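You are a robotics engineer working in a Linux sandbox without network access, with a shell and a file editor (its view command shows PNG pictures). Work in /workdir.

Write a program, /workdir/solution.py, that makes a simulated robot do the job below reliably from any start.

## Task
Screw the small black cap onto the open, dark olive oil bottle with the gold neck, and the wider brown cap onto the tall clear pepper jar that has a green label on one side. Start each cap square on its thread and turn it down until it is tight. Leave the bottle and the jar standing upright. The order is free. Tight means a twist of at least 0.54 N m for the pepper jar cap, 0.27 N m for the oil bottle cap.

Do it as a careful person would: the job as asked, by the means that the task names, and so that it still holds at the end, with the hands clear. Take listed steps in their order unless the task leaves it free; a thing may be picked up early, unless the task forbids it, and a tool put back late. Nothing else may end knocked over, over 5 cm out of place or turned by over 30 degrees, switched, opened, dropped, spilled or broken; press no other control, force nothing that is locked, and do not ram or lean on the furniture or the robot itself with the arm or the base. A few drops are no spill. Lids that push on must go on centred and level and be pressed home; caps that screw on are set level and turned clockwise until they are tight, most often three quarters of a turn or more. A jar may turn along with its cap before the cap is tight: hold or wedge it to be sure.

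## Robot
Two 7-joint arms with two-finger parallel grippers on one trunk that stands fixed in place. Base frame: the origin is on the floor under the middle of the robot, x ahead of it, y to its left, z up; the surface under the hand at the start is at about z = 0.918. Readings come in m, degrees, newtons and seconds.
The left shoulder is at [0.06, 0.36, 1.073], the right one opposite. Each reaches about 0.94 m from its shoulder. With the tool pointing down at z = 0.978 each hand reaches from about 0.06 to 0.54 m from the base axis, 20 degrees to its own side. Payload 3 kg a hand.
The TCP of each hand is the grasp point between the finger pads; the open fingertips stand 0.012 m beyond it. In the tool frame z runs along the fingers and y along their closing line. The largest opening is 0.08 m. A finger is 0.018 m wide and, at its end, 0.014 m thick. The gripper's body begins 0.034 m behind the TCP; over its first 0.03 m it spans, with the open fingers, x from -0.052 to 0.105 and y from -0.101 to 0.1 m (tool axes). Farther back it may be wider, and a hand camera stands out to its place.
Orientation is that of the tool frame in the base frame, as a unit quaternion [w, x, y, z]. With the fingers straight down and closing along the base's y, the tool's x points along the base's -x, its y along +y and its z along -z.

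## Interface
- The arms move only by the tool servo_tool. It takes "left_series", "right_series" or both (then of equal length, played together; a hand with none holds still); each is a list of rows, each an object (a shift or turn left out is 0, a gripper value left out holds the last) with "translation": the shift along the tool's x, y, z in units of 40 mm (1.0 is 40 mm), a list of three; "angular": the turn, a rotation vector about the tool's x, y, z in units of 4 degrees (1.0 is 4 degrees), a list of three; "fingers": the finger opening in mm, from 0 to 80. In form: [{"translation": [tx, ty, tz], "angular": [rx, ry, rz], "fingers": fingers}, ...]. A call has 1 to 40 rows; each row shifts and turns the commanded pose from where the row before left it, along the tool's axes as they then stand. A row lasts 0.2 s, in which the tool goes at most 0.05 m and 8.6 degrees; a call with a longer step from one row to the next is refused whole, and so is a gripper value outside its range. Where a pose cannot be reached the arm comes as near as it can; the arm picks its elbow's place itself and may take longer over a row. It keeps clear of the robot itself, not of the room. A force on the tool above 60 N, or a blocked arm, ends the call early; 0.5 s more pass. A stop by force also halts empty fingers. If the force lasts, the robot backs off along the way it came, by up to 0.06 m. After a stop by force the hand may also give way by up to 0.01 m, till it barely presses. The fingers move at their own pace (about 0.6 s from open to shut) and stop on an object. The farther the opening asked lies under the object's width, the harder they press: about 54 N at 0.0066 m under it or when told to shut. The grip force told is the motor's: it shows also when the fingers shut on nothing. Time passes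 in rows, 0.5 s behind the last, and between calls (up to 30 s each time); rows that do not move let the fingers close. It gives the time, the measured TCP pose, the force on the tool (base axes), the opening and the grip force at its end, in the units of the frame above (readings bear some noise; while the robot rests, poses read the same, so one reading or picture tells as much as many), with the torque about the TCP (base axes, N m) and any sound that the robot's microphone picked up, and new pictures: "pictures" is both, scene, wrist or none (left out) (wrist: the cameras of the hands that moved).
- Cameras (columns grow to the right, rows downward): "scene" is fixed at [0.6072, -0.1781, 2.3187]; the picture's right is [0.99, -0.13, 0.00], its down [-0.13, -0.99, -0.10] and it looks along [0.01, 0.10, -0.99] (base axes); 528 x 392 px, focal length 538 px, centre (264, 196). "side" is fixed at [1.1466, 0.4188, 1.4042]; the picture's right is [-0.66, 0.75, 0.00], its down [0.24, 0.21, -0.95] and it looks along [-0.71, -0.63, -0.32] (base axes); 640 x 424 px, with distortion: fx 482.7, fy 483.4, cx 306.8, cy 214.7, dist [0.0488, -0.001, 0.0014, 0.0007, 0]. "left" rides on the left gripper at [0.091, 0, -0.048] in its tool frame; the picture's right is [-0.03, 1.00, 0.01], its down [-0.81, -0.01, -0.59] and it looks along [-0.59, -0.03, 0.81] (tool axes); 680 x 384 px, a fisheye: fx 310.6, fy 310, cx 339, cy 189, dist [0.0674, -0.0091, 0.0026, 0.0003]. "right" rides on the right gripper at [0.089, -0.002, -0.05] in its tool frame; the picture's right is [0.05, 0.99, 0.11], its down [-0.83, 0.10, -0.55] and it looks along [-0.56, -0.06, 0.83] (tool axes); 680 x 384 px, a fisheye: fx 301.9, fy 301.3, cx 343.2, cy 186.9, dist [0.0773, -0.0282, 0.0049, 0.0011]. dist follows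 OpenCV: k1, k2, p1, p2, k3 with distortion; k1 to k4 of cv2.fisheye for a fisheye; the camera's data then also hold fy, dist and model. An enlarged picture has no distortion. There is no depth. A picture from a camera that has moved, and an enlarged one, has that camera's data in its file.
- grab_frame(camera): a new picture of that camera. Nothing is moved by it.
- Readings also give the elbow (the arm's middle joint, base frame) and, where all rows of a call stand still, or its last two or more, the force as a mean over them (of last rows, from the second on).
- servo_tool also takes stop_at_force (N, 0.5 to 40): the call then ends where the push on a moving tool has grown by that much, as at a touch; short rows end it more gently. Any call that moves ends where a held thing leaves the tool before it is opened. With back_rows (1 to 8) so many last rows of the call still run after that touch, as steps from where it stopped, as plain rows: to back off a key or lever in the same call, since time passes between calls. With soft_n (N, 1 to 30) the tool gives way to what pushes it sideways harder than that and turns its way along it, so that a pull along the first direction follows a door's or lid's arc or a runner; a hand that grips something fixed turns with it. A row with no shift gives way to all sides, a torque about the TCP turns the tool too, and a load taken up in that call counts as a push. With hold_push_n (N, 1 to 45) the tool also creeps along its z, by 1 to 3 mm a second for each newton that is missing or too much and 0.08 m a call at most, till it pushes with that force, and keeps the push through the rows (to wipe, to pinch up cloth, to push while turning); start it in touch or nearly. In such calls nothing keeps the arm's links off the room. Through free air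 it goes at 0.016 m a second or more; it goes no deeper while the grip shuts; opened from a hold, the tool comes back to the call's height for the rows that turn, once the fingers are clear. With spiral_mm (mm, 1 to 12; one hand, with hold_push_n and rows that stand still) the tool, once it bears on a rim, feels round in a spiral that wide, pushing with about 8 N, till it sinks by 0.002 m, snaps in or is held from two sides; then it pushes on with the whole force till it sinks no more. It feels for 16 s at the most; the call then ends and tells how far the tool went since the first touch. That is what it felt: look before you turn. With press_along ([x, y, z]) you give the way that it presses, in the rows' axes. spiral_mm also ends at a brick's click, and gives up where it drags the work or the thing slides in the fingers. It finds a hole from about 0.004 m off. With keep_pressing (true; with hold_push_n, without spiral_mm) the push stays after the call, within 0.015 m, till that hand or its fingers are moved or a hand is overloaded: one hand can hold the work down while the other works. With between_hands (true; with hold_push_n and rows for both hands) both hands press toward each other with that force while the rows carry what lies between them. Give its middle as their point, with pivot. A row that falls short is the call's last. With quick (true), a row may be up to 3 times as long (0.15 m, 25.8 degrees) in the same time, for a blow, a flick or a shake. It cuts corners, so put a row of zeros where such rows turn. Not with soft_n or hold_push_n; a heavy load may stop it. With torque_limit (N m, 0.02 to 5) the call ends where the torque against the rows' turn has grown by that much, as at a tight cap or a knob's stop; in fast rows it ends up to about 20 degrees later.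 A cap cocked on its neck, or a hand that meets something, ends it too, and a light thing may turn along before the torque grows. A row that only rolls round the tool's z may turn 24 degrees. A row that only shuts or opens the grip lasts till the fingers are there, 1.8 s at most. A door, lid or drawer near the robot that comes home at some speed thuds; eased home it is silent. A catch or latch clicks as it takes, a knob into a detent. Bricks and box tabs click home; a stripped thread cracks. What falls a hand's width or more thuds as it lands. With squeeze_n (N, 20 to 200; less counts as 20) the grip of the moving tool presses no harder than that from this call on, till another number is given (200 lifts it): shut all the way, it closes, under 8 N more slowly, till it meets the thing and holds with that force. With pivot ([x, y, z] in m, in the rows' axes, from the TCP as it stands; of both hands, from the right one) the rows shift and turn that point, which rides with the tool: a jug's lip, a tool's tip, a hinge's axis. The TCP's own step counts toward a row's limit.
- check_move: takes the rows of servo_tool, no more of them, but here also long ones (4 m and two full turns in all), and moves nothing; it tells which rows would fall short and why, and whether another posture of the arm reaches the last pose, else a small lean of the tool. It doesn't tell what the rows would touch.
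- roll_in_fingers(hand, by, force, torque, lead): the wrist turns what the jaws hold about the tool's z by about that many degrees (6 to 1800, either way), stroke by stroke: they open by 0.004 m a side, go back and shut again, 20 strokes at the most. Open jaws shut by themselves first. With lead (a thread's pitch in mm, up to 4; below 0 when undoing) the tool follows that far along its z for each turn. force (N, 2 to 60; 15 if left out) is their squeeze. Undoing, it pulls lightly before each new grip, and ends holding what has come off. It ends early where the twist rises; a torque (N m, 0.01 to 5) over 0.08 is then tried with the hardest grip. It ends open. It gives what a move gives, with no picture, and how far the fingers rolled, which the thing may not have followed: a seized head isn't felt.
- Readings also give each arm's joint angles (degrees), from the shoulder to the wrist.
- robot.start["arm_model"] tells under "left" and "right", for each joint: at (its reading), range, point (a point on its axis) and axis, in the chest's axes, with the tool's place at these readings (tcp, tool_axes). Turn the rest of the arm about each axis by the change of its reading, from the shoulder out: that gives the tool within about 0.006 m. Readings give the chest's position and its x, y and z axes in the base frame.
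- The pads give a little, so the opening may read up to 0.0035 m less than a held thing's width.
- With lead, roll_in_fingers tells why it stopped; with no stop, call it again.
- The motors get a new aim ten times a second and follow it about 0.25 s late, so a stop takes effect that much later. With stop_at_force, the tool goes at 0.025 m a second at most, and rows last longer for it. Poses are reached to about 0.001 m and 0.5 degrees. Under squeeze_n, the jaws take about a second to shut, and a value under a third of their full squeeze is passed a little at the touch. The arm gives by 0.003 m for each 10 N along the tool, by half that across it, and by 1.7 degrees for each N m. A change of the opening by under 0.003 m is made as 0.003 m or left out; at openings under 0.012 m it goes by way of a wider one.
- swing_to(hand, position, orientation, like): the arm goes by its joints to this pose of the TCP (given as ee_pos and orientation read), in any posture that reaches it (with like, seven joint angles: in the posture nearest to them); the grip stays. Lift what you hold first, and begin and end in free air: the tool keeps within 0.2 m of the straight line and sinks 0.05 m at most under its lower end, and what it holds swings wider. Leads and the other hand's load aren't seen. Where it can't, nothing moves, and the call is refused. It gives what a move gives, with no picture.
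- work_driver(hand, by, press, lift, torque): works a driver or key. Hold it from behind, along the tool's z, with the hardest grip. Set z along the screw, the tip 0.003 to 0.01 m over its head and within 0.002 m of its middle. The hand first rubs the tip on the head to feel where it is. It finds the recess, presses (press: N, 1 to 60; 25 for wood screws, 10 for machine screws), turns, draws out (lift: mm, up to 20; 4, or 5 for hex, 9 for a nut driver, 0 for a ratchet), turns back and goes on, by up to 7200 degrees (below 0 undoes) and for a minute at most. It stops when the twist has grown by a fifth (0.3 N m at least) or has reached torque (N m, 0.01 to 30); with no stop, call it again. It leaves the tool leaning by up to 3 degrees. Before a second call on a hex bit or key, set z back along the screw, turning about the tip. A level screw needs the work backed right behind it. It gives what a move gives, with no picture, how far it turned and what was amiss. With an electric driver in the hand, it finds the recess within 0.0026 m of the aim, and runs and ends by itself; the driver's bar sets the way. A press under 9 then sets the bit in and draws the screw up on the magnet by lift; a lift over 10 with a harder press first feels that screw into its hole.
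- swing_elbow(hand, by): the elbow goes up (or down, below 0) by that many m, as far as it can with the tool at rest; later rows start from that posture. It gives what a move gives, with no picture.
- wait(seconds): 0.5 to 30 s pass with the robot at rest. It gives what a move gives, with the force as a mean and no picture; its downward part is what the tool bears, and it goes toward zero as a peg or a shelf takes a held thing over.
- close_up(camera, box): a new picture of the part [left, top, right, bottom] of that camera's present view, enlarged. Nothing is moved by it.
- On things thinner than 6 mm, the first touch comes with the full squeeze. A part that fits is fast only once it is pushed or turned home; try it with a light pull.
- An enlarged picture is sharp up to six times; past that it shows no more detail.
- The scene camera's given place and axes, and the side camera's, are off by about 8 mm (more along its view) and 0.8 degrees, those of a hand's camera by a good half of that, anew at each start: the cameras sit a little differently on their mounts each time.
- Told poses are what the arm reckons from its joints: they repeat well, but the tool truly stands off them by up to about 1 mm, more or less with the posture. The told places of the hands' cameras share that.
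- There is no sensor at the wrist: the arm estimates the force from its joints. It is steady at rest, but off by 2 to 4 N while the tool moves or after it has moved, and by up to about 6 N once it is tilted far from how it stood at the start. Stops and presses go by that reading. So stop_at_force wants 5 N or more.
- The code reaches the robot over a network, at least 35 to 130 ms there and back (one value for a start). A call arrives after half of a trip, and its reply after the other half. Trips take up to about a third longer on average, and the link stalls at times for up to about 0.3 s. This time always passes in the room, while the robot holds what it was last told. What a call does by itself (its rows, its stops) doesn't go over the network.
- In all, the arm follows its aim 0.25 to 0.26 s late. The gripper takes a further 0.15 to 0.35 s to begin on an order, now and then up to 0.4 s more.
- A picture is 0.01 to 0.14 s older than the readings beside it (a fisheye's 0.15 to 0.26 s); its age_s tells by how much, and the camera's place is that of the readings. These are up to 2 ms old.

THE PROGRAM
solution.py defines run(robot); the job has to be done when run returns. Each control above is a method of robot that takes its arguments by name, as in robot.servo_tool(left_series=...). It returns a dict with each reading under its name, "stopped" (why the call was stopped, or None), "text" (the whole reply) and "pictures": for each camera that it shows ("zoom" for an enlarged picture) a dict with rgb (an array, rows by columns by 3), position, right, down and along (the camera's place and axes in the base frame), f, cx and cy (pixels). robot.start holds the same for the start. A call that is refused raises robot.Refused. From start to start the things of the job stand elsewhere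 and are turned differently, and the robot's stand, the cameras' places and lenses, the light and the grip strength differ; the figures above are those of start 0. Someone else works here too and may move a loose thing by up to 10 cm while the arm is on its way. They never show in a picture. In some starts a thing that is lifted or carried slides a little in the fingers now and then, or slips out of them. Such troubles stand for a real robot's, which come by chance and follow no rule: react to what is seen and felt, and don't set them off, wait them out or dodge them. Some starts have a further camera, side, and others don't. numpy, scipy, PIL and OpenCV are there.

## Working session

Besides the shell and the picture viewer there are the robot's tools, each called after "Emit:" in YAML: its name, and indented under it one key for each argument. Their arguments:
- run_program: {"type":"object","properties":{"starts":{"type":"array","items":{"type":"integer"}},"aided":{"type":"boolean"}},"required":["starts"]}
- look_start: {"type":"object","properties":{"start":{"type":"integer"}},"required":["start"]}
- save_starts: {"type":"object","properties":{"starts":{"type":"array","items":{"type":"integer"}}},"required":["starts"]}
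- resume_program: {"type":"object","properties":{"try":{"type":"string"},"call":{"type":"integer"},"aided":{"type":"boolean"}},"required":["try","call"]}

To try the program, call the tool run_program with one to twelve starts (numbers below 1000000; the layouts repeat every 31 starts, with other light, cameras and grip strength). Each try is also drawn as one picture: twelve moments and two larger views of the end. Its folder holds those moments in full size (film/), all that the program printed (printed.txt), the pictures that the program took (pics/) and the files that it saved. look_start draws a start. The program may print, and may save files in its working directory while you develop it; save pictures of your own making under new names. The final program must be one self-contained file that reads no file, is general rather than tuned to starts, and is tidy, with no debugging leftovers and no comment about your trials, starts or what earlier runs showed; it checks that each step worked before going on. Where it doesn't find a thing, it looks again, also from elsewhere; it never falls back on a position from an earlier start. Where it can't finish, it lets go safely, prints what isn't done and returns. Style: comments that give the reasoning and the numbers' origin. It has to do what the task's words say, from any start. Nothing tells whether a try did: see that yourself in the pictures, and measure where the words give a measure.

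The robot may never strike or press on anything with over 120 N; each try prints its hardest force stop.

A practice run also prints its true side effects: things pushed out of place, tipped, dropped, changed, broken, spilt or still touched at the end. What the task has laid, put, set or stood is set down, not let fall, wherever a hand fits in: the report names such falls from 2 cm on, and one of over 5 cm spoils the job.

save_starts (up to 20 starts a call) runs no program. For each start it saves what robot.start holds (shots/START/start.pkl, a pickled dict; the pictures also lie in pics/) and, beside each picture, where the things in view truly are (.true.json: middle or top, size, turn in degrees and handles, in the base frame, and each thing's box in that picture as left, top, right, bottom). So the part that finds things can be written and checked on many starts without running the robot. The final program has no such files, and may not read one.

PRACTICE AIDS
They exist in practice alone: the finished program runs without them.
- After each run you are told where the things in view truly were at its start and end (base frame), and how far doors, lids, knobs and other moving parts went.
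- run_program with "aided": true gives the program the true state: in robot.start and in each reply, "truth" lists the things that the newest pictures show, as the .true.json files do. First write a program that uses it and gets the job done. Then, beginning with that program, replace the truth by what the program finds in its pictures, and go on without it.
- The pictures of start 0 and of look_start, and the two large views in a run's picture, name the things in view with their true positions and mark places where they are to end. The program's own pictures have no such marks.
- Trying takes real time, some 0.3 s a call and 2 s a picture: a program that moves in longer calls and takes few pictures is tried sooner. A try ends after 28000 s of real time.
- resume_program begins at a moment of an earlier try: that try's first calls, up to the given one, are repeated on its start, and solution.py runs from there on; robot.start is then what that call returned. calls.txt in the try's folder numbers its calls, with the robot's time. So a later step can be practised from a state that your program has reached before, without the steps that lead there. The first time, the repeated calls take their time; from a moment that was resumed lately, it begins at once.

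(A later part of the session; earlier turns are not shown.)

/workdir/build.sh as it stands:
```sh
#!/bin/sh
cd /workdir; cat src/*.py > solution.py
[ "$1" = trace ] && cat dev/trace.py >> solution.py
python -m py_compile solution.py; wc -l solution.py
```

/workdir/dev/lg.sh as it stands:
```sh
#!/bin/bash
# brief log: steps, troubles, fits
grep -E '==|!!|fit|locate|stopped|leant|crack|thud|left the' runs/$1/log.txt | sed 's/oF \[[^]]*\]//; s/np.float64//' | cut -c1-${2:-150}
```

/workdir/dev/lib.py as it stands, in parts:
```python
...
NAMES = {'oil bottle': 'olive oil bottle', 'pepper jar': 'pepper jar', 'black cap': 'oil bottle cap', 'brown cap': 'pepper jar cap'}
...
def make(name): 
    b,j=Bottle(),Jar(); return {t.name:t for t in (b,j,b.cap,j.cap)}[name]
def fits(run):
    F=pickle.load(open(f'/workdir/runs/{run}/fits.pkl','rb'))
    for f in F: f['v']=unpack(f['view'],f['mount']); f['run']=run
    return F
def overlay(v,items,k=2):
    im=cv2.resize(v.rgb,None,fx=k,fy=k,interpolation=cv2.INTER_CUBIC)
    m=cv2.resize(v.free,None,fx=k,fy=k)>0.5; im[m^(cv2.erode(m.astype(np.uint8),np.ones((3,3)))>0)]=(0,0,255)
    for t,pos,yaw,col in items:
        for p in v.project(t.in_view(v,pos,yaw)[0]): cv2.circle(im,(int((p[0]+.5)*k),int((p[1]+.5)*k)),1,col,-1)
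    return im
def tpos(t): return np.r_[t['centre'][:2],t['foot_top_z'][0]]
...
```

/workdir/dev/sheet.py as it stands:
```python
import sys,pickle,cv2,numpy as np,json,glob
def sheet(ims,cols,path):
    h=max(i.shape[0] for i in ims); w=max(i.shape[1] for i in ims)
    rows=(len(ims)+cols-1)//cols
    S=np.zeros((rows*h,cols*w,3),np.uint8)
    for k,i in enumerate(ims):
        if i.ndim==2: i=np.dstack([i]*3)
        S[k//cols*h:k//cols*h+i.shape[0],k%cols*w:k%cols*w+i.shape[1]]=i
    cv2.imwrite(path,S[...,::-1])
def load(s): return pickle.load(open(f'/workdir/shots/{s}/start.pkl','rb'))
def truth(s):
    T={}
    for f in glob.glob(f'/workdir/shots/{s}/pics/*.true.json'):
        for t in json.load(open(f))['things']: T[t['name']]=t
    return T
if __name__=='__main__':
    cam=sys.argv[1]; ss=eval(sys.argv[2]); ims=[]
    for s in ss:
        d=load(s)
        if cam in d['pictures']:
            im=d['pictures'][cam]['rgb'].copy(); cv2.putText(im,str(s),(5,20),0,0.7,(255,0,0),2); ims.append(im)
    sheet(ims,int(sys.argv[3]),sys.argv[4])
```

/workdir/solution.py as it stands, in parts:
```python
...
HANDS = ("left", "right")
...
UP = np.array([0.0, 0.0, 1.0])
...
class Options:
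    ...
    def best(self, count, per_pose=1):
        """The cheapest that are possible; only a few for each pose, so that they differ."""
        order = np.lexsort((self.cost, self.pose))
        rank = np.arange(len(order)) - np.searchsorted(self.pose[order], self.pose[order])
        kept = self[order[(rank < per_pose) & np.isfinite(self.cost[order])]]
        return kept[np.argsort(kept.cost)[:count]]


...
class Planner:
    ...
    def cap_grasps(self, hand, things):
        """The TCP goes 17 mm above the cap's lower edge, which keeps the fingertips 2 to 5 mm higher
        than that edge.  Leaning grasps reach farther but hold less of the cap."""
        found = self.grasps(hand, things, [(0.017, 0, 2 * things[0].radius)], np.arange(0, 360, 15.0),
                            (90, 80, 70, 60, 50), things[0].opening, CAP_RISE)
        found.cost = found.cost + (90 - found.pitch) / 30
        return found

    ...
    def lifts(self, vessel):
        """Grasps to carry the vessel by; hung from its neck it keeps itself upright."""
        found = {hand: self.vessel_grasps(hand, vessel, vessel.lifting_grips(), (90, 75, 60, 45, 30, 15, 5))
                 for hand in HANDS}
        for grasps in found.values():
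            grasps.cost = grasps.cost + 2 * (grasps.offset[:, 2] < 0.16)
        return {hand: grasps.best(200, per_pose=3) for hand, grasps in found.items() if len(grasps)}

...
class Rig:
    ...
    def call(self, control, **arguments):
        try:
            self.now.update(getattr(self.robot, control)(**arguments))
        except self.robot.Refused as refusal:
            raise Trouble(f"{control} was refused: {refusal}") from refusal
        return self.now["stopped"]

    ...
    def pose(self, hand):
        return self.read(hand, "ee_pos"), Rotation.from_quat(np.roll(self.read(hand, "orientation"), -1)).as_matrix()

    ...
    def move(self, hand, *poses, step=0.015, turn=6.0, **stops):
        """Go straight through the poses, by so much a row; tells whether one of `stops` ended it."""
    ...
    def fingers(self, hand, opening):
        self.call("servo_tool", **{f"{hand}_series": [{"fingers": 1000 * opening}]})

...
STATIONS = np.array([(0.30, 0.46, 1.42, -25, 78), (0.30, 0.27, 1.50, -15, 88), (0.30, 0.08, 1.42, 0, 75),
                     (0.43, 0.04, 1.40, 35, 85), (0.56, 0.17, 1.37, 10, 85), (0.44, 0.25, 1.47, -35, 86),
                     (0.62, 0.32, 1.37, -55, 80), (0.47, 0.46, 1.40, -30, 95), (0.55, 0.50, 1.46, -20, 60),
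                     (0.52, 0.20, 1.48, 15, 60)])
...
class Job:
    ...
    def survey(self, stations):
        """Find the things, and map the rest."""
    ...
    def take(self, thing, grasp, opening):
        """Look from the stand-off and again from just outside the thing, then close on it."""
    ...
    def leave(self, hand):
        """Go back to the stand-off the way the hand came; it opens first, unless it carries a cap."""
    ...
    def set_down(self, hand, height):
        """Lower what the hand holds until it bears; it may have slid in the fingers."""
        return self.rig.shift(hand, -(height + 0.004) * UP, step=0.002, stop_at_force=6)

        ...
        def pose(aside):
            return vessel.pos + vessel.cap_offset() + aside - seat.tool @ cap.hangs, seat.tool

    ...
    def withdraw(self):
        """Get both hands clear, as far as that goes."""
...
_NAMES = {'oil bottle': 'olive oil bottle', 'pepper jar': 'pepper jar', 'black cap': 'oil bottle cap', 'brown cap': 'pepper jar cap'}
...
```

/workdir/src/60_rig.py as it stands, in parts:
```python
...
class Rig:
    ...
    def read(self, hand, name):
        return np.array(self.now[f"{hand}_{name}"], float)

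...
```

```bash
cd /workdir; sed 's/oF \[[^]]*\]//' runs/022_start2/log.txt | awk '/TAKE brown cap/{f=1} f' | cut -c1-230 | grep -v ' swing .*dq [0-9] *$' | head -50; dev/lg.sh 022_start2 | sed -n '1,45p'
```

```text
 218 == TAKE brown cap [l y-165 p90 f-1 h0.017 c0.4 ] 0.08
 222   #89 t188 servo l 1  [0.4737 0.0178 1.0619] yaw -16.1 F [-0.4, 2.5, -2.6] Tz 0.25  oTz 0.13 gap 0.0799 0.0   
 228 fit brown cap 1 [0.7107 0.0217 0.9062] moved [-0.2  0.6  0. ] yaw 0.0 share 0.84 ERR [ 0.7  0.7 -1.8] yaw 62.0 tilt 0
 230   #96 t199 servo l 4  [0.711  0.0217 0.9513] yaw 105.2 F [-1.3, 0.3, -1.0] Tz 0.04  oTz 0.06 gap 0.0799 0.0   
 232 fit brown cap 1 [0.7114 0.0217 0.9062] moved [ 0.7 -0.1  0. ] yaw 0.0 share 0.71 ERR [ 1.4  0.7 -1.8] yaw 62.0 tilt 0
 233   #99 t202 servo l 7 {'stop_at_force': 10} [0.7112 0.0207 0.9224] yaw 104.8 F [-0.3, 1.4, -2.4] Tz -0.02  oTz 0.02 gap 0.0799 0.1   
 235   #100 t204 servo l 1  [0.7112 0.0208 0.9224] yaw 104.8 F [-0.2, 1.7, -2.0] Tz -0.03  oTz 0.03 gap 0.0611 41.3   
 238   #101 t206 servo l 8  [0.711  0.0206 1.0022] yaw 104.7 F [-0.9, 2.4, -3.3] Tz -0.06  oTz 0.03 gap 0.0594 34.9   
 238 == SEAT pepper jar
 244 fit brown cap 1 [ 0.6054 -0.1015  1.166 ] moved [ 0.7 -5.7 -0. ] yaw 0.0 share 0.48 ERR [ 1.4 -6.5 18. ] yaw 137.0 tilt 0
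 244 fit pepper jar 1 [ 0.6035 -0.0956  0.9062] moved [-0.5 -0.3 -0. ] yaw 328.0 share 0.71 ERR [ 0.5 -0.6 -1.8] yaw 0.0 tilt 0
 246   #106 t212 servo l 4  [ 0.6017 -0.0902  1.1354] yaw 29.6 F [-3.4, 0.5, 9.6] Tz 0.07  oTz -0.12 gap 0.0591 41.6   
 248 fit brown cap 1 [ 0.6026 -0.0919  1.1189] moved [0.2 4.7 0. ] yaw 0.0 share 0.52 ERR [ 0.6 -0.9 22.9] yaw 138.0 tilt 8
 248 fit pepper jar 1 [ 0.6038 -0.0959  0.9062] moved [ 0.3 -0.3  0. ] yaw 328.3 share 0.56 ERR [-0.2  0.1 -1.8] yaw 0.3 tilt 0
 250   #109 t215 servo l 3  [ 0.6033 -0.0938  1.1277] yaw 30.5 F [-1.4, 3.8, 15.4] Tz 0.16  oTz -0.09 gap 0.0597 41.9   
 251   #110 t216 servo l 2  [ 0.6035 -0.0928  1.1273] yaw 29.9 F [-0.8, 2.9, 22.7] Tz 0.06  oTz -0.01 gap 0.0594 42.4   
 253   #111 t217 servo l 2  [ 0.6027 -0.0937  1.1274] yaw 30.1 F [-1.7, 5.5, 31.4] Tz 0.07  oTz -0.01 gap 0.0594 42.1   
 255   #112 t218 servo l 13 {'stop_at_force': 6} [ 0.6027 -0.095   1.1263] yaw 30.1 F [0.2, 1.5, -2.6] Tz -0.01  oTz 0.02 gap 0.0594 41.9  stopped in row 4 (left hand): the force on the tool changed by as much as was asked; the co
 256   #113 t219 servo l 1  [ 0.6019 -0.0956  1.1305] yaw 30.1 F [-1.0, 1.3, -2.5] Tz -0.08  oTz 0.03 gap 0.0594 41.9   
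 258   #114 t220 servo l 2  [ 0.6044 -0.0948  1.1262] yaw 29.7 F [-1.7, 0.1, 2.5] Tz -0.07  oTz 0.03 gap 0.0594 42.1   
 259   #115 t221 servo l 1  [ 0.6053 -0.0948  1.1215] yaw 29.7 F [-1.4, 0.8, 3.4] Tz -0.07  oTz -0.04 gap 0.0591 41.3   
 260   #116 t221 servo l 1  [ 0.605  -0.0943  1.1214] yaw 30.2 F [-2.4, 0.6, 1.6] Tz -0.05  oTz -0.04 gap 0.0591 40.9   
 261   #117 t223 servo l 13 {'stop_at_force': 6} [ 0.605  -0.0942  1.1217] yaw 30.2 F [0.0, -0.2, -1.4] Tz 0.01  oTz 0.0 gap 0.0591 41.0  stopped in row 3 (left hand): the force on the tool changed by as much as was asked; the com
 262   #118 t224 servo l 1  [ 0.6049 -0.0943  1.1248] yaw 30.2 F [-0.4, 0.2, -4.2] Tz 0.0  oTz 0.0 gap 0.0591 41.1   
 263   #119 t224 servo l 1  [ 0.6036 -0.0924  1.1228] yaw 30.3 F [2.3, 0.4, -3.1] Tz 0.1  oTz 0.01 gap 0.0591 41.1   
 264   #120 t225 servo l 1  [ 0.6036 -0.0924  1.1223] yaw 29.7 F [1.3, -0.6, -2.8] Tz -0.02  oTz -0.01 gap 0.0591 40.8   
 266   #121 t227 servo l 13 {'stop_at_force': 6} [ 0.6032 -0.0925  1.1215] yaw 29.7 F [0.3, -0.7, -1.2] Tz -0.01  oTz 0.0 gap 0.0591 40.4  stopped in row 4 (left hand): the force on the tool changed by as much as was asked; the co
 267   #122 t227 servo l 1  [ 0.6038 -0.093   1.1255] yaw 29.7 F [0.6, 0.5, -3.1] Tz 0.06  oTz 0.01 gap 0.0591 40.4   
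 268   #123 t228 servo l 1  [ 0.6015 -0.0926  1.1218] yaw 30.3 F [1.1, 0.6, -2.8] Tz -0.03  oTz 0.0 gap 0.0591 40.9   
 269   #124 t229 servo l 1  [ 0.6015 -0.093   1.123 ] yaw 29.7 F [-1.0, 0.9, -2.2] Tz 0.01  oTz -0.02 gap 0.0591 41.5   
 270   #125 t230 servo l 1  [ 0.6015 -0.0929  1.1219] yaw 30.3 F [-0.9, 0.8, -1.3] Tz -0.05  oTz -0.02 gap 0.0591 40.3   
 271   #126 t232 servo l 13 {'stop_at_force': 6} [ 0.601  -0.0929  1.1216] yaw 30.3 F [-0.9, 1.6, -0.5] Tz 0.07  oTz 0.01 gap 0.0591 41.0  stopped in row 4 (left hand): the force on the tool changed by as much as was asked; the co
 272   #127 t232 servo l 1  [ 0.6014 -0.0924  1.125 ] yaw 30.3 F [-0.7, 0.7, -2.8] Tz 0.08  oTz 0.0 gap 0.0591 40.6   
 273   #128 t233 servo l 1  [ 0.6011 -0.0939  1.1231] yaw 29.9 F [-0.4, 1.8, -1.4] Tz -0.04  oTz 0.07 gap 0.0591 41.0   
 274   #129 t234 servo l 1  [ 0.6005 -0.0952  1.1222] yaw 29.9 F [0.3, 2.1, -2.6] Tz 0.05  oTz 0.07 gap 0.0591 40.9   
 275   #130 t235 servo l 1  [ 0.6015 -0.094   1.1219] yaw 29.9 F [-0.5, 0.6, -2.7] Tz 0.0  oTz 0.08 gap 0.0591 40.9   
 277   #131 t236 servo l 13 {'stop_at_force': 6} [ 0.6008 -0.0944  1.1218] yaw 29.9 F [0.5, 1.0, -2.7] Tz -0.02  oTz 0.08 gap 0.0591 40.8  stopped in row 4 (left hand): the force on the tool changed by as much as was asked; the co
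 278   #132 t237 servo l 1  [ 0.6011 -0.0941  1.1255] yaw 29.9 F [0.2, 1.8, -4.9] Tz -0.06  oTz 0.07 gap 0.0591 41.4   
 278   #133 t238 servo l 1  [ 0.6016 -0.0965  1.1223] yaw 29.9 F [-1.6, 2.5, -2.5] Tz 0.0  oTz 0.09 gap 0.0591 41.3   
 280   #134 t239 servo l 13 {'stop_at_force': 6} [ 0.6012 -0.0965  1.1219] yaw 29.9 F [-0.4, 1.7, -3.1] Tz -0.08  oTz 0.1 gap 0.0591 41.0  stopped in row 4 (left hand): the force on the tool changed by as much as was asked; the co
 281   #135 t240 servo l 1  [ 0.6016 -0.0963  1.1253] yaw 29.9 F [-0.8, 0.3, -3.5] Tz -0.07  oTz 0.1 gap 0.0591 40.7   
 282   #136 t241 servo l 1  [ 0.6034 -0.096   1.1223] yaw 30.4 F [-0.3, 0.1, -4.6] Tz 0.01  oTz 0.1 gap 0.0591 41.1   
 283   #137 t242 servo l 13 {'stop_at_force': 6} [ 0.6032 -0.0956  1.1216] yaw 30.4 F [-0.7, 0.8, -3.5] Tz 0.11  oTz 0.09 gap 0.0591 41.3  stopped in row 4 (left hand): the force on the tool changed by as much as was asked; the co
 284   #138 t243 servo l 1  [ 0.6034 -0.0961  1.1246] yaw 30.4 F [-0.7, 0.8, -3.2] Tz -0.03  oTz 0.07 gap 0.0591 41.0   
 285   #139 t244 servo l 1  [ 0.6066 -0.0946  1.123 ] yaw 29.9 F [-0.4, -0.3, -4.5] Tz 0.14  oTz 0.11 gap 0.0591 40.7   
 286   #140 t245 servo l 1  [ 0.6071 -0.0943  1.1222] yaw 29.9 F [-0.2, 0.9, -2.5] Tz 0.12  oTz 0.11 gap 0.0591 41.0   
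 288   #141 t247 servo l 13 {'stop_at_force': 6} [ 0.6069 -0.094   1.1217] yaw 29.9 F [-0.1, 0.9, -2.5] Tz 0.04  oTz 0.11 gap 0.0591 41.3  stopped in row 4 (left hand): the force on the tool changed by as much as was asked; the co
 289   #142 t247 servo l 1  [ 0.607 -0.094  1.125] yaw 29.9 F [1.2, 1.8, -3.3] Tz 0.01  oTz 0.11 gap 0.0591 40.7   
 290   #143 t248 servo l 1  [ 0.6059 -0.0928  1.1224] yaw 29.9 F [-0.2, -0.3, -2.8] Tz 0.01  oTz 0.08 gap 0.0591 40.2   
 292   #144 t250 servo l 13 {'stop_at_force': 6} [ 0.6057 -0.0928  1.1217] yaw 29.9 F [0.2, 2.9, -2.8] Tz -0.12  oTz 0.09 gap 0.0591 41.0  stopped in row 5 (left hand): the force on the tool changed by as much as was asked; the co
   0 == SURVEY [ 0.52  0.2   1.48 15.   60.  ]
  35 fit finger pads 10 [-0.0005  0.0012  0.0002] moved [-0.5  1.2  0.2] yaw 0.0 share 0.89 
  36 fit finger pads 10 [-0.0004 -0.0002 -0.0012] moved [-0.4 -0.2 -1.2] yaw 0.0 share 0.89 
  36 fit finger pads 10 [-0.  0.  0.] moved [-0.  0.  0.] yaw 0.0 share 0.89 
  36 fit finger pads 10 [-0. -0. -0.] moved [-0. -0. -0.] yaw 0.0 share 0.89 
  49 locate oil bottle [ 0.4519 -0.0612  0.9071] yaw 0.0 share 0.76 ERR [-0.1 -0.2 -0.9] yaw -130.0 tilt 0
  50 locate black cap [0.6597 0.0965 0.9058] yaw 0.0 share 0.86 
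  51 fit black cap 20 [ 0.4538 -0.0606  1.1361] moved [ 1.9  0.6 -1.5] yaw 0.0 share 0.34 
  57 locate pepper jar [ 0.6039 -0.0952  0.9065] yaw 327.7 share 0.69 ERR [ 0.9 -0.2 -1.5] yaw -0.3 tilt 0
  58 locate brown cap [0.7111 0.0211 0.9057] yaw 0.0 share 0.87 
  58 fit brown cap 20 [ 0.5996 -0.0924  1.0925] moved [-4.4  2.8  7.1] yaw 0.0 share 0.17 
  59 fit oil bottle 20 [ 0.4521 -0.0612  0.9062] moved [0.2 0.  0. ] yaw 0.0 share 0.75 ERR [ 0.1 -0.2 -1.8] yaw -130.0 tilt 0
  59 fit black cap 20 [0.6596 0.0966 0.9062] moved [-0.1  0.  -0. ] yaw 0.0 share 0.87 
  59 fit pepper jar 20 [ 0.604  -0.0953  0.9062] moved [ 0.1 -0.1  0. ] yaw 327.7 share 0.68 ERR [ 1.  -0.3 -1.8] yaw -0.3 tilt 0
  59 fit brown cap 20 [0.7109 0.0211 0.9062] moved [-0.2  0.  -0. ] yaw 0.0 share 0.87 
  61 == TAKE black cap [l y-60 p90 f1 h0.017 c0.3 ] 0.054400000000000004
  81 fit black cap 1 [0.659  0.0963 0.9062] moved [-0.6 -0.2 -0. ] yaw 0.0 share 0.90 ERR [ 0.  -0.7 -1.8] yaw 49.0 tilt 0
  83 fit black cap 1 [0.6594 0.0957 0.9062] moved [ 0.3 -0.6  0. ] yaw 0.0 share 0.85 ERR [ 0.4 -1.3 -1.8] yaw 49.0 tilt 0
  88 == SEAT oil bottle
  92 fit black cap 1 [ 0.4527 -0.0616  1.2167] moved [ 1.  -0.6  0.5] yaw 0.0 share 0.83 ERR [ 1.7 -0.6 -1.3] yaw 19.0 tilt 0
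  92 fit oil bottle 1 [ 0.4522 -0.0612  0.9062] moved [0.1 0.  0. ] yaw 0.0 share 0.60 ERR [ 0.2 -0.2 -1.8] yaw -130.0 tilt 0
  95 fit black cap 1 [ 0.4519 -0.0612  1.1656] moved [-1.1  0.6  0.1] yaw 0.0 share 0.60 ERR [ 0.9 -0.2 -0.4] yaw 19.0 tilt 0
  95 fit oil bottle 1 [ 0.4525 -0.0612  0.9062] moved [0.3 0.  0. ] yaw 0.0 share 0.59 ERR [ 0.5 -0.2 -1.8] yaw -130.0 tilt 0
 101   #37 t96 servo l 10 {'stop_at_force': 6} [ 0.4531 -0.0617  1.1536] yaw 60.2 F [-0.5, 1.2, -0.8] Tz 0.17  oTz -0.05 gap 0.0304 41.8  stopped in r
 104 fit black cap 1 [ 0.4529 -0.0618  1.1367] moved [ 0.4 -0.7 -0. ] yaw 0.0 share 0.90 ERR [ 0.9 -0.8 -1.3] yaw 19.0 tilt 0
 105 == TIGHTEN oil bottle
 106 == TAKE oil bottle [l y-105 p15 f1 h0.135 c0.4 ] 0.08
 113 fit oil bottle 1 [ 0.4529 -0.0607  0.9062] moved [0.4 0.4 0. ] yaw 0.0 share 0.72 ERR [ 0.9  0.3 -1.8] yaw -130.0 tilt 0
 116 fit oil bottle 1 [ 0.4532 -0.0599  0.9062] moved [ 0.3  0.8 -0. ] yaw 0.0 share 0.70 ERR [ 1.2  1.1 -1.8] yaw -130.0 tilt 0
 119 == TAKE black cap [r y60 p90 f1 h0.017 c0.7 120.0] 0.054400000000000004
 127 fit black cap 1 [ 0.453  -0.0616  1.1367] moved [-0.2 -1.6 -0. ] yaw 0.0 share 0.83 ERR [ 0.   0.4 -1.3] yaw 19.0 tilt 0
 132 fit black cap 1 [ 0.4533 -0.0613  1.1367] moved [0.3 0.3 0. ] yaw 0.0 share 0.85 ERR [ 0.3  0.7 -1.3] yaw 19.0 tilt 0
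 196   #73 t166 servo r 40 {'torque_limit': 0.37} [ 0.4531 -0.059   1.1541] yaw 120.4 F [0.5, 0.0, -0.2] Tz 0.06  oTz 0.21 gap 0.03 41.8  stopped in r
 217 fit oil bottle 1 [ 0.4514 -0.0626  0.9062] moved [-1.8 -2.7 -0. ] yaw 0.0 share 0.78 ERR [ 0.4 -0.6 -1.8] yaw -128.0 tilt 0
 218 == TAKE brown cap [l y-165 p90 f-1 h0.017 c0.4 ] 0.08
 228 fit brown cap 1 [0.7107 0.0217 0.9062] moved [-0.2  0.6  0. ] yaw 0.0 share 0.84 ERR [ 0.7  0.7 -1.8] yaw 62.0 tilt 0
 232 fit brown cap 1 [0.7114 0.0217 0.9062] moved [ 0.7 -0.1  0. ] yaw 0.0 share 0.71 ERR [ 1.4  0.7 -1.8] yaw 62.0 tilt 0
 238 == SEAT pepper jar
 244 fit brown cap 1 [ 0.6054 -0.1015  1.166 ] moved [ 0.7 -5.7 -0. ] yaw 0.0 share 0.48 ERR [ 1.4 -6.5 18. ] yaw 137.0 tilt 0
 244 fit pepper jar 1 [ 0.6035 -0.0956  0.9062] moved [-0.5 -0.3 -0. ] yaw 328.0 share 0.71 ERR [ 0.5 -0.6 -1.8] yaw 0.0 tilt 0
 248 fit brown cap 1 [ 0.6026 -0.0919  1.1189] moved [0.2 4.7 0. ] yaw 0.0 share 0.52 ERR [ 0.6 -0.9 22.9] yaw 138.0 tilt 8
 248 fit pepper jar 1 [ 0.6038 -0.0959  0.9062] moved [ 0.3 -0.3  0. ] yaw 328.3 share 0.56 ERR [-0.2  0.1 -1.8] yaw 0.3 tilt 0
 255   #112 t218 servo l 13 {'stop_at_force': 6} [ 0.6027 -0.095   1.1263] yaw 30.1 F [0.2, 1.5, -2.6] Tz -0.01  oTz 0.02 gap 0.0594 41.9  stopped in 
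 261   #117 t223 servo l 13 {'stop_at_force': 6} [ 0.605  -0.0942  1.1217] yaw 30.2 F [0.0, -0.2, -1.4] Tz 0.01  oTz 0.0 gap 0.0591 41.0  stopped in r
 266   #121 t227 servo l 13 {'stop_at_force': 6} [ 0.6032 -0.0925  1.1215] yaw 29.7 F [0.3, -0.7, -1.2] Tz -0.01  oTz 0.0 gap 0.0591 40.4  stopped in 
```

View /workdir/runs/022_start2/film.png

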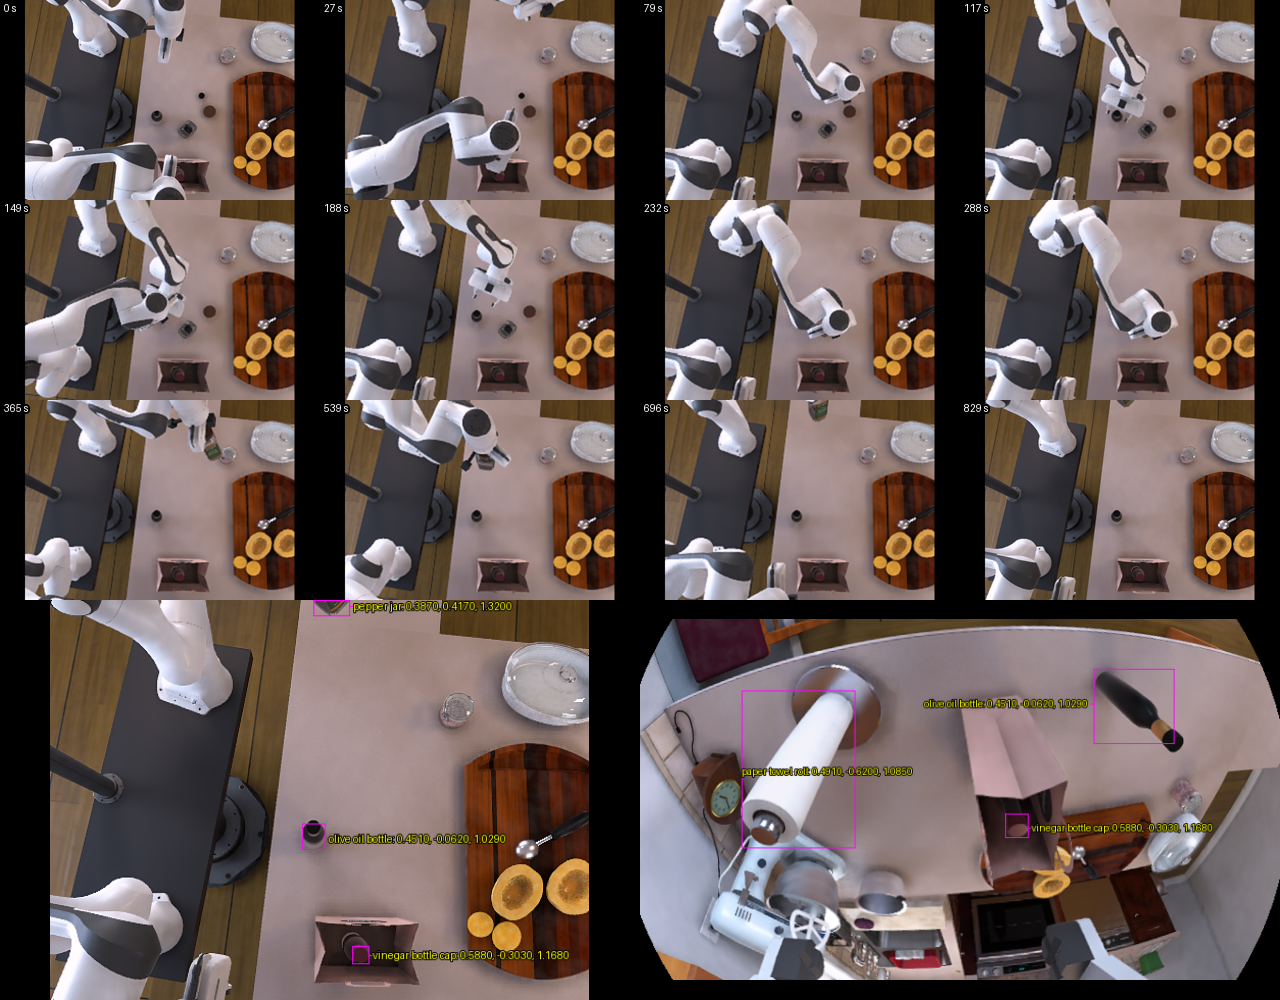

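```bash
cd /workdir && cat > dev/t15.py <<'E'
exec(open('/workdir/dev/lib.py').read())
ims=[]
for f in fits(sys.argv[1]):
    if f['name']==sys.argv[2] and (len(sys.argv)<4 or eval(sys.argv[3],dict(n=f['n']))):
        t=make(f['name']); T=f['truth'].get(NAMES[f['name']]); print(f['n'],f['pose'][0],T)
        ims.append(overlay(f['v'],[(t,f['out'][0],f['out'][1],(255,0,0))]+([(t,tpos(T),T['yaw'],(255,255,0))] if T else []))[100:,340:1020])
sheet(ims,3,'out/a.png')
E
python dev/t15.py 022_start2 'brown cap' '100<n<110'; ls runs/022_start2 | head -30 | tr '\n' ' '; sed -n '100,101p' runs/022_start2/calls.txt
```

```text
105 [ 0.6044 -0.0954  1.1822] {'name': 'pepper jar cap', 'centre': [0.604, -0.095, 1.16], 'size': [0.062, 0.061, 0.024], 'yaw': -137.0, 'tilt': 0, 'foot_top_z': [1.148, 1.172]}
108 [ 0.6015 -0.0903  1.135 ] {'name': 'pepper jar cap', 'centre': [0.602, -0.091, 1.113], 'size': [0.062, 0.061, 0.024], 'yaw': -138.0, 'tilt': 8, 'foot_top_z': [1.096, 1.13]}
calls.txt film film.png fits.pkl log.txt pics printed.txt room14.pkl room206.pkl room226.pkl room246.pkl room266.pkl room286.pkl room306.pkl room330.pkl solution.py survey14.pkl survey206.pkl survey226.pkl survey246.pkl survey266.pkl survey286.pkl survey306.pkl survey330.pkl 100 203.6 s servo_tool
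101 205.8 s servo_tool
```

View /workdir/out/a.png

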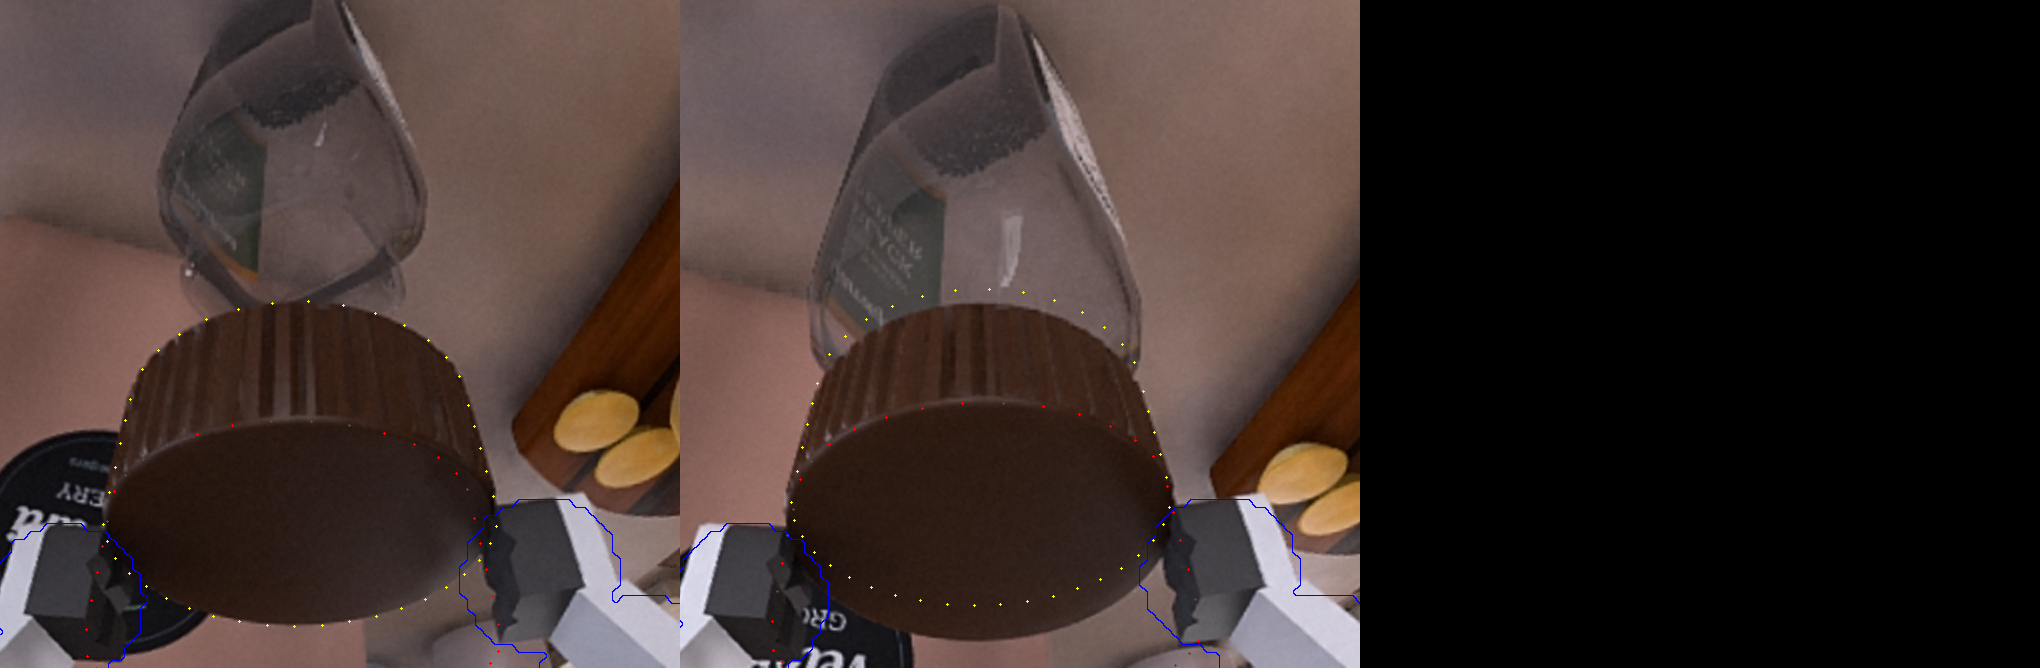

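```bash
cd /workdir && cat > dev/slips.py <<'E'
def run(robot):
    job=Job(robot); rig=job.rig; job.survey(STATIONS); P=job.planner
    def tr(hand,thing):
        rig.call('grab_frame',camera=hand); t=_TRUTH.get(_NAMES[thing.name])
        return (np.array(t['centre']),t['tilt']) if t else (np.full(3,np.nan),None)
    for thing in [job.vessels[0],job.vessels[1],job.caps[1],job.caps[0]]:
      try:
        if thing in job.caps: G=[P.cap_grasps(h,[thing]).best(1) for h in HANDS]; op=thing.opening; lift=.08
        else: G=[g[g.offset[:,2]<.22] for g in P.lifts(thing).values()]; op=.08; lift=.045
        g=min([x[0] for x in G if len(x)],key=lambda x:x.cost); hand=job.take(thing,g,op); out=[]
        for k in range(6):
            tcp,tool=rig.pose(hand); c0=tr(hand,thing)[0]-tcp; up=tcp+lift*UP
            try:
                rig.move(hand,(up,tool),step=.008); a=tr(hand,thing); a=(a[0]-rig.pose(hand)[0]-c0,a[1])
                rig.move(hand,*[(up+d,tool) for d in ((-.02,0,0),(0,.02,0),(0,-.02,0),(0,.02,0),(0,0,0))],step=.008)
            except Trouble as e:
                print(thing.name,k,e,'height',rig.pose(hand)[0]-tcp); rig.call('wait',seconds=2); b=tr(hand,thing); print('  lies',b[0]-tcp-c0,b[1]); break
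            b=tr(hand,thing); b=(b[0]-rig.pose(hand)[0]-c0,b[1])
            out.append('%.0f/%s %.0f/%s'%(a[0][2]*1000,a[1],b[0][2]*1000,b[1]))
            job.set_down(hand,lift); rig.fingers(hand,op); rig.move(hand,(tcp,tool),step=.004); rig.fingers(hand,0)
        print(thing.name,' | '.join(out)); job.leave(hand)
      except Trouble as e: print(thing.name,e); job.withdraw()
E
./build.sh trace; cat dev/slips.py >> solution.py
```

```text
1592 solution.py
```

Emit:
run_program:
  starts: [2,33,64,9]
  aided: true

```text
start 2: the program ran to its end; ended at 206 s after 105 calls; force stops 0; side effects: none; picture: runs/023_start2/film.png
truly, at the start (base frame, m): olive oil bottle middle [0.452, -0.061, 1.029], turned 130.0 degrees; pepper jar middle [0.603, -0.095, 1.006], turned -32.0 degrees; vinegar bottle cap middle [0.588, -0.303, 1.168], turned -156.0 degrees; paper bag middle [0.599, -0.296, 1.04]; vinegar bottle middle [0.588, -0.302, 1.042], turned -156.0 degrees; paper towel roll middle [0.491, -0.62, 1.085], turned -160.0 degrees
truly, at the end (base frame, m): olive oil bottle middle [0.452, -0.061, 1.029], turned 130.0 degrees; pepper jar middle [0.604, -0.095, 1.006], turned -33.0 degrees; oil bottle cap middle [0.649, 0.093, 0.917], turned -67.0 degrees; pepper jar cap middle [0.711, -0.037, 0.92], turned -64.0 degrees; salt jar lid middle [0.759, 0.321, 0.988], turned to -0.0 degrees (shut 0.0, open 125.0); salt jar middle [0.759, 0.321, 0.944], turned -46.0 degrees; vinegar bottle cap middle [0.588, -0.303, 1.168], turned -156.0 degrees; squash half middle [0.945, -0.116, 0.98], turned -119.0 degrees; squash end middle [0.88, -0.204, 0.957], turned -167.0 degrees; carving board middle [1.009, -0.017, 0.928], turned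 -82.0 degrees; paper bag middle [0.599, -0.296, 1.04]; vinegar bottle middle [0.588, -0.302, 1.042], turned -156.0 degrees; ice cream scoop middle [1.038, 0.043, 0.963], turned -142.0 degrees; paper towel roll middle [0.491, -0.62, 1.085], turned -160.0 degrees; squash end middle [0.944, -0.221, 0.959], turned -129.0 degrees
truly, parts that move: salt jar clasp turns from 0 (shut) to 100 (open) degrees: 0 at the start, 0 to 0 on the way, 0 at the end; salt jar lid turns from 0 (shut) to 125 (open) degrees: -0 at the start, -0 to -0 on the way, -0 at the end
oil bottle the oil bottle is not where it should be
pepper jar 1 the right arm was stopped: stopped in row 6 (right hand): the held thing left the tool; the commanded pose is now the measured one height [-0.0003 -0.0002  0.0443]
  lies [0.001 0.    0.   ] 0
pepper jar 0/0 -0/0
brown cap 1 the left arm was stopped: stopped in row 11 (left hand): the held thing left the tool; the commanded pose is now the measured one height [-0.0005  0.0004  0.0806]
  lies [ 0.001 -0.058  0.   ] 0
brown cap -1/0 -1/0
black cap 0 the left arm was stopped: stopped in row 18 (left hand): the held thing left the tool; the commanded pose is now the measured one height [0.0009 0.0075 0.0801]
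  lies [-0.01  -0.004  0.   ] 0
black cap

start 33: the program ran to its end; ended at 371 s after 190 calls; force stops 0; side effects: none; picture: runs/023_start33/film.png
truly, at the start (base frame, m): olive oil bottle middle [0.452, -0.061, 1.029], turned 130.0 degrees; pepper jar middle [0.603, -0.095, 1.006], turned -32.0 degrees; vinegar bottle cap middle [0.588, -0.303, 1.168], turned -156.0 degrees; paper bag middle [0.599, -0.296, 1.04]; vinegar bottle middle [0.588, -0.302, 1.042], turned -156.0 degrees
truly, at the end (base frame, m): olive oil bottle middle [0.452, -0.061, 1.029], turned 130.0 degrees; pepper jar middle [0.585, -0.098, 1.006], turned -32.0 degrees; oil bottle cap middle [0.634, 0.11, 0.917], turned -63.0 degrees; pepper jar cap middle [0.711, 0.022, 0.92], turned -62.0 degrees; salt jar lid middle [0.759, 0.321, 0.988], turned to -0.0 degrees (shut 0.0, open 125.0); salt jar middle [0.759, 0.321, 0.944], turned -46.0 degrees; vinegar bottle cap middle [0.588, -0.303, 1.168], turned -156.0 degrees; squash half middle [0.945, -0.116, 0.98], turned -119.0 degrees; carving board middle [1.009, -0.017, 0.928], turned -82.0 degrees; squash end middle [0.88, -0.204, 0.957], turned -167.0 degrees; paper bag middle [0.599, -0.296, 1.04]; ice cream scoop middle [1.038, 0.042, 0.963], turned -142.0 degrees; paper towel roll middle [0.491, -0.62, 1.085], turned -160.0 degrees; vinegar bottle middle [0.588, -0.302, 1.042], turned -156.0 degrees
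truly, parts that move: salt jar clasp turns from 0 (shut) to 100 (open) degrees: 0 at the start, 0 to 0 on the way, 0 at the end; salt jar lid turns from 0 (shut) to 125 (open) degrees: -0 at the start, -0 to -0 on the way, -0 at the end
oil bottle the oil bottle is not where it should be
pepper jar 4 the right arm was stopped: stopped in row 6 (right hand): the held thing left the tool; the commanded pose is now the measured one height [-0.0056  0.0146  0.0448]
  lies [-0.021 -0.009  0.001] 3
pepper jar 0/0 -0/0 | 0/0 -0/0 | -0/0 1/0 | -1/1 -1/1
brown cap -1/0 0/0 | -1/0 -0/0 | -0/0 -0/0 | -0/0 -0/0 | -0/0 -0/0 | -0/0 -1/0
black cap 1 the left arm was stopped: stopped in row 8 (left hand): the held thing left the tool; the commanded pose is now the measured one height [0.0005 0.019  0.0801]
  lies [-0.025  0.013  0.   ] 0
black cap 1/0 1/0

start 64: the program ran to its end; ended at 483 s after 231 calls; force stops 0; side effects: oil bottle/cap is still touched; picture: runs/023_start64/film.png
truly, at the start (base frame, m): olive oil bottle middle [0.452, -0.061, 1.029], turned 130.0 degrees; pepper jar middle [0.603, -0.095, 1.006], turned -32.0 degrees; vinegar bottle cap middle [0.588, -0.303, 1.168], turned -156.0 degrees; paper bag middle [0.599, -0.296, 1.04]; vinegar bottle middle [0.588, -0.302, 1.042], turned -156.0 degrees; salt jar clasp middle [0.728, 0.291, 0.993], turned to 0.0 degrees (shut 0.0, open 100.0); salt jar lid middle [0.759, 0.321, 0.988], turned to -0.0 degrees (shut 0.0, open 125.0); paper towel roll middle [0.491, -0.62, 1.085], turned -160.0 degrees; oil bottle cap middle [0.659, 0.097, 0.917], turned -49.0 degrees
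truly, at the end (base frame, m): olive oil bottle middle [0.452, -0.061, 1.029], turned 130.0 degrees; pepper jar middle [0.605, -0.094, 1.006], turned -33.0 degrees; oil bottle cap middle [0.669, 0.103, 0.997], turned -54.0 degrees; pepper jar cap middle [0.711, 0.022, 0.92], turned -61.0 degrees; salt jar clasp middle [0.728, 0.291, 0.993], turned to 0.0 degrees (shut 0.0, open 100.0); salt jar lid middle [0.759, 0.321, 0.988], turned to -0.0 degrees (shut 0.0, open 125.0); salt jar middle [0.759, 0.321, 0.944], turned -46.0 degrees; squash half middle [0.945, -0.116, 0.98], turned -119.0 degrees; vinegar bottle cap middle [0.588, -0.303, 1.168], turned -156.0 degrees; squash end middle [0.88, -0.204, 0.957], turned -167.0 degrees; carving board middle [1.009, -0.017, 0.928], turned -82.0 degrees; paper bag middle [0.599, -0.296, 1.04]; ice cream scoop middle [1.038, 0.042, 0.963], turned -142.0 degrees; vinegar bottle middle [0.588, -0.302, 1.042], turned -156.0 degrees; paper towel roll middle [0.491, -0.62, 1.085], turned -160.0 degrees; squash end middle [0.944, -0.222, 0.959], turned -129.0 degrees
truly, parts that move: salt jar clasp turns from 0 (shut) to 100 (open) degrees: 0 at the start, 0 to 0 on the way, 0 at the end; salt jar lid turns from 0 (shut) to 125 (open) degrees: -0 at the start, -0 to -0 on the way, -0 at the end
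oil bottle the oil bottle is not where it should be
pepper jar 4 the right arm was stopped: stopped in row 6 (right hand): the held thing left the tool; the commanded pose is now the measured one height [0.0003 0.0008 0.0402]
  lies [-0.001 -0.001  0.   ] 0
pepper jar 0/0 1/0 | -0/2 -0/2 | -1/5 -0/2 | 1/2 -1/0
brown cap 0/0 -1/0 | -1/0 -0/0 | -0/0 -0/0 | -18/0 -19/0 | -1/0 -1/0 | -0/0 0/0
black cap -0/0 0/0 | 0/0 1/0 | -1/0 -0/0 | -1/0 -0/0 | 0/3 0/3 | -0/2 -1/1

start 9: the program ran to its end; ended at 365 s after 178 calls; force stops 0; side effects: none; picture: runs/023_start9/film.png
truly, at the start (base frame, m): olive oil bottle middle [0.494, -0.048, 1.036], turned 112.0 degrees; pepper jar middle [0.575, -0.154, 1.013], turned 46.0 degrees; vinegar bottle cap middle [0.514, -0.312, 1.176], turned -164.0 degrees; paper bag middle [0.525, -0.307, 1.048]; vinegar bottle middle [0.514, -0.312, 1.049], turned -164.0 degrees; paper towel roll middle [0.473, -0.54, 1.089], turned 180.0 degrees; salt jar clasp middle [0.687, 0.392, 1.001], turned to 0.0 degrees (shut 0.0, open 100.0); salt jar lid middle [0.724, 0.372, 0.995], turned to -0.0 degrees (shut 0.0, open 125.0); paper towel stand middle [0.473, -0.539, 1.097], turned -150.0 degrees; oil bottle cap middle [0.618, 0.016, 0.924], turned -132.0 degrees; salt jar middle [0.725, 0.371, 0.952], turned -118.0 degrees; squash end middle [0.816, -0.256, 0.965], turned -174.0 degrees; pepper jar cap middle [0.698, -0.023, 0.927], turned -153.0 degrees
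truly, at the end (base frame, m): olive oil bottle middle [0.491, -0.057, 1.036], turned 112.0 degrees; pepper jar middle [0.573, -0.151, 1.013], turned 46.0 degrees; oil bottle cap middle [0.614, 0.016, 0.924], turned -133.0 degrees; pepper jar cap middle [0.698, -0.023, 0.927], turned -153.0 degrees; vinegar bottle cap middle [0.514, -0.313, 1.176], turned -164.0 degrees; squash half middle [0.893, -0.177, 0.989], turned -126.0 degrees; paper bag middle [0.525, -0.307, 1.048]; squash end middle [0.816, -0.256, 0.965], turned -174.0 degrees; vinegar bottle middle [0.514, -0.312, 1.049], turned -164.0 degrees; carving board middle [0.97, -0.088, 0.935], turned -90.0 degrees; paper towel roll middle [0.473, -0.54, 1.089], turned 180.0 degrees; squash end middle [0.878, -0.281, 0.966], turned -136.0 degrees; ice cream scoop middle [1.007, -0.033, 0.97], turned -150.0 degrees
truly, parts that move: salt jar clasp turns from 0 (shut) to 100 (open) degrees: 0 at the start, 0 to 0 on the way, 0 at the end; salt jar lid turns from 0 (shut) to 125 (open) degrees: -0 at the start, -0 to -0 on the way, -0 at the end
oil bottle the oil bottle is not where it should be
pepper jar 0/0 0/1 | 0/0 0/0 | -0/0 -1/0 | -1/0 -0/0 | -1/0 -0/0 | -0/0 0/0
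brown cap the left arm was stopped: stopped (left hand): the arm was blocked (forearm on something outside); the commanded pose is now the measured one
black cap -1/0 -0/0 | -1/0 -0/0 | -0/0 -0/0 | -1/0 -0/0 | -0/0 0/1 | -0/0 -1/0
```

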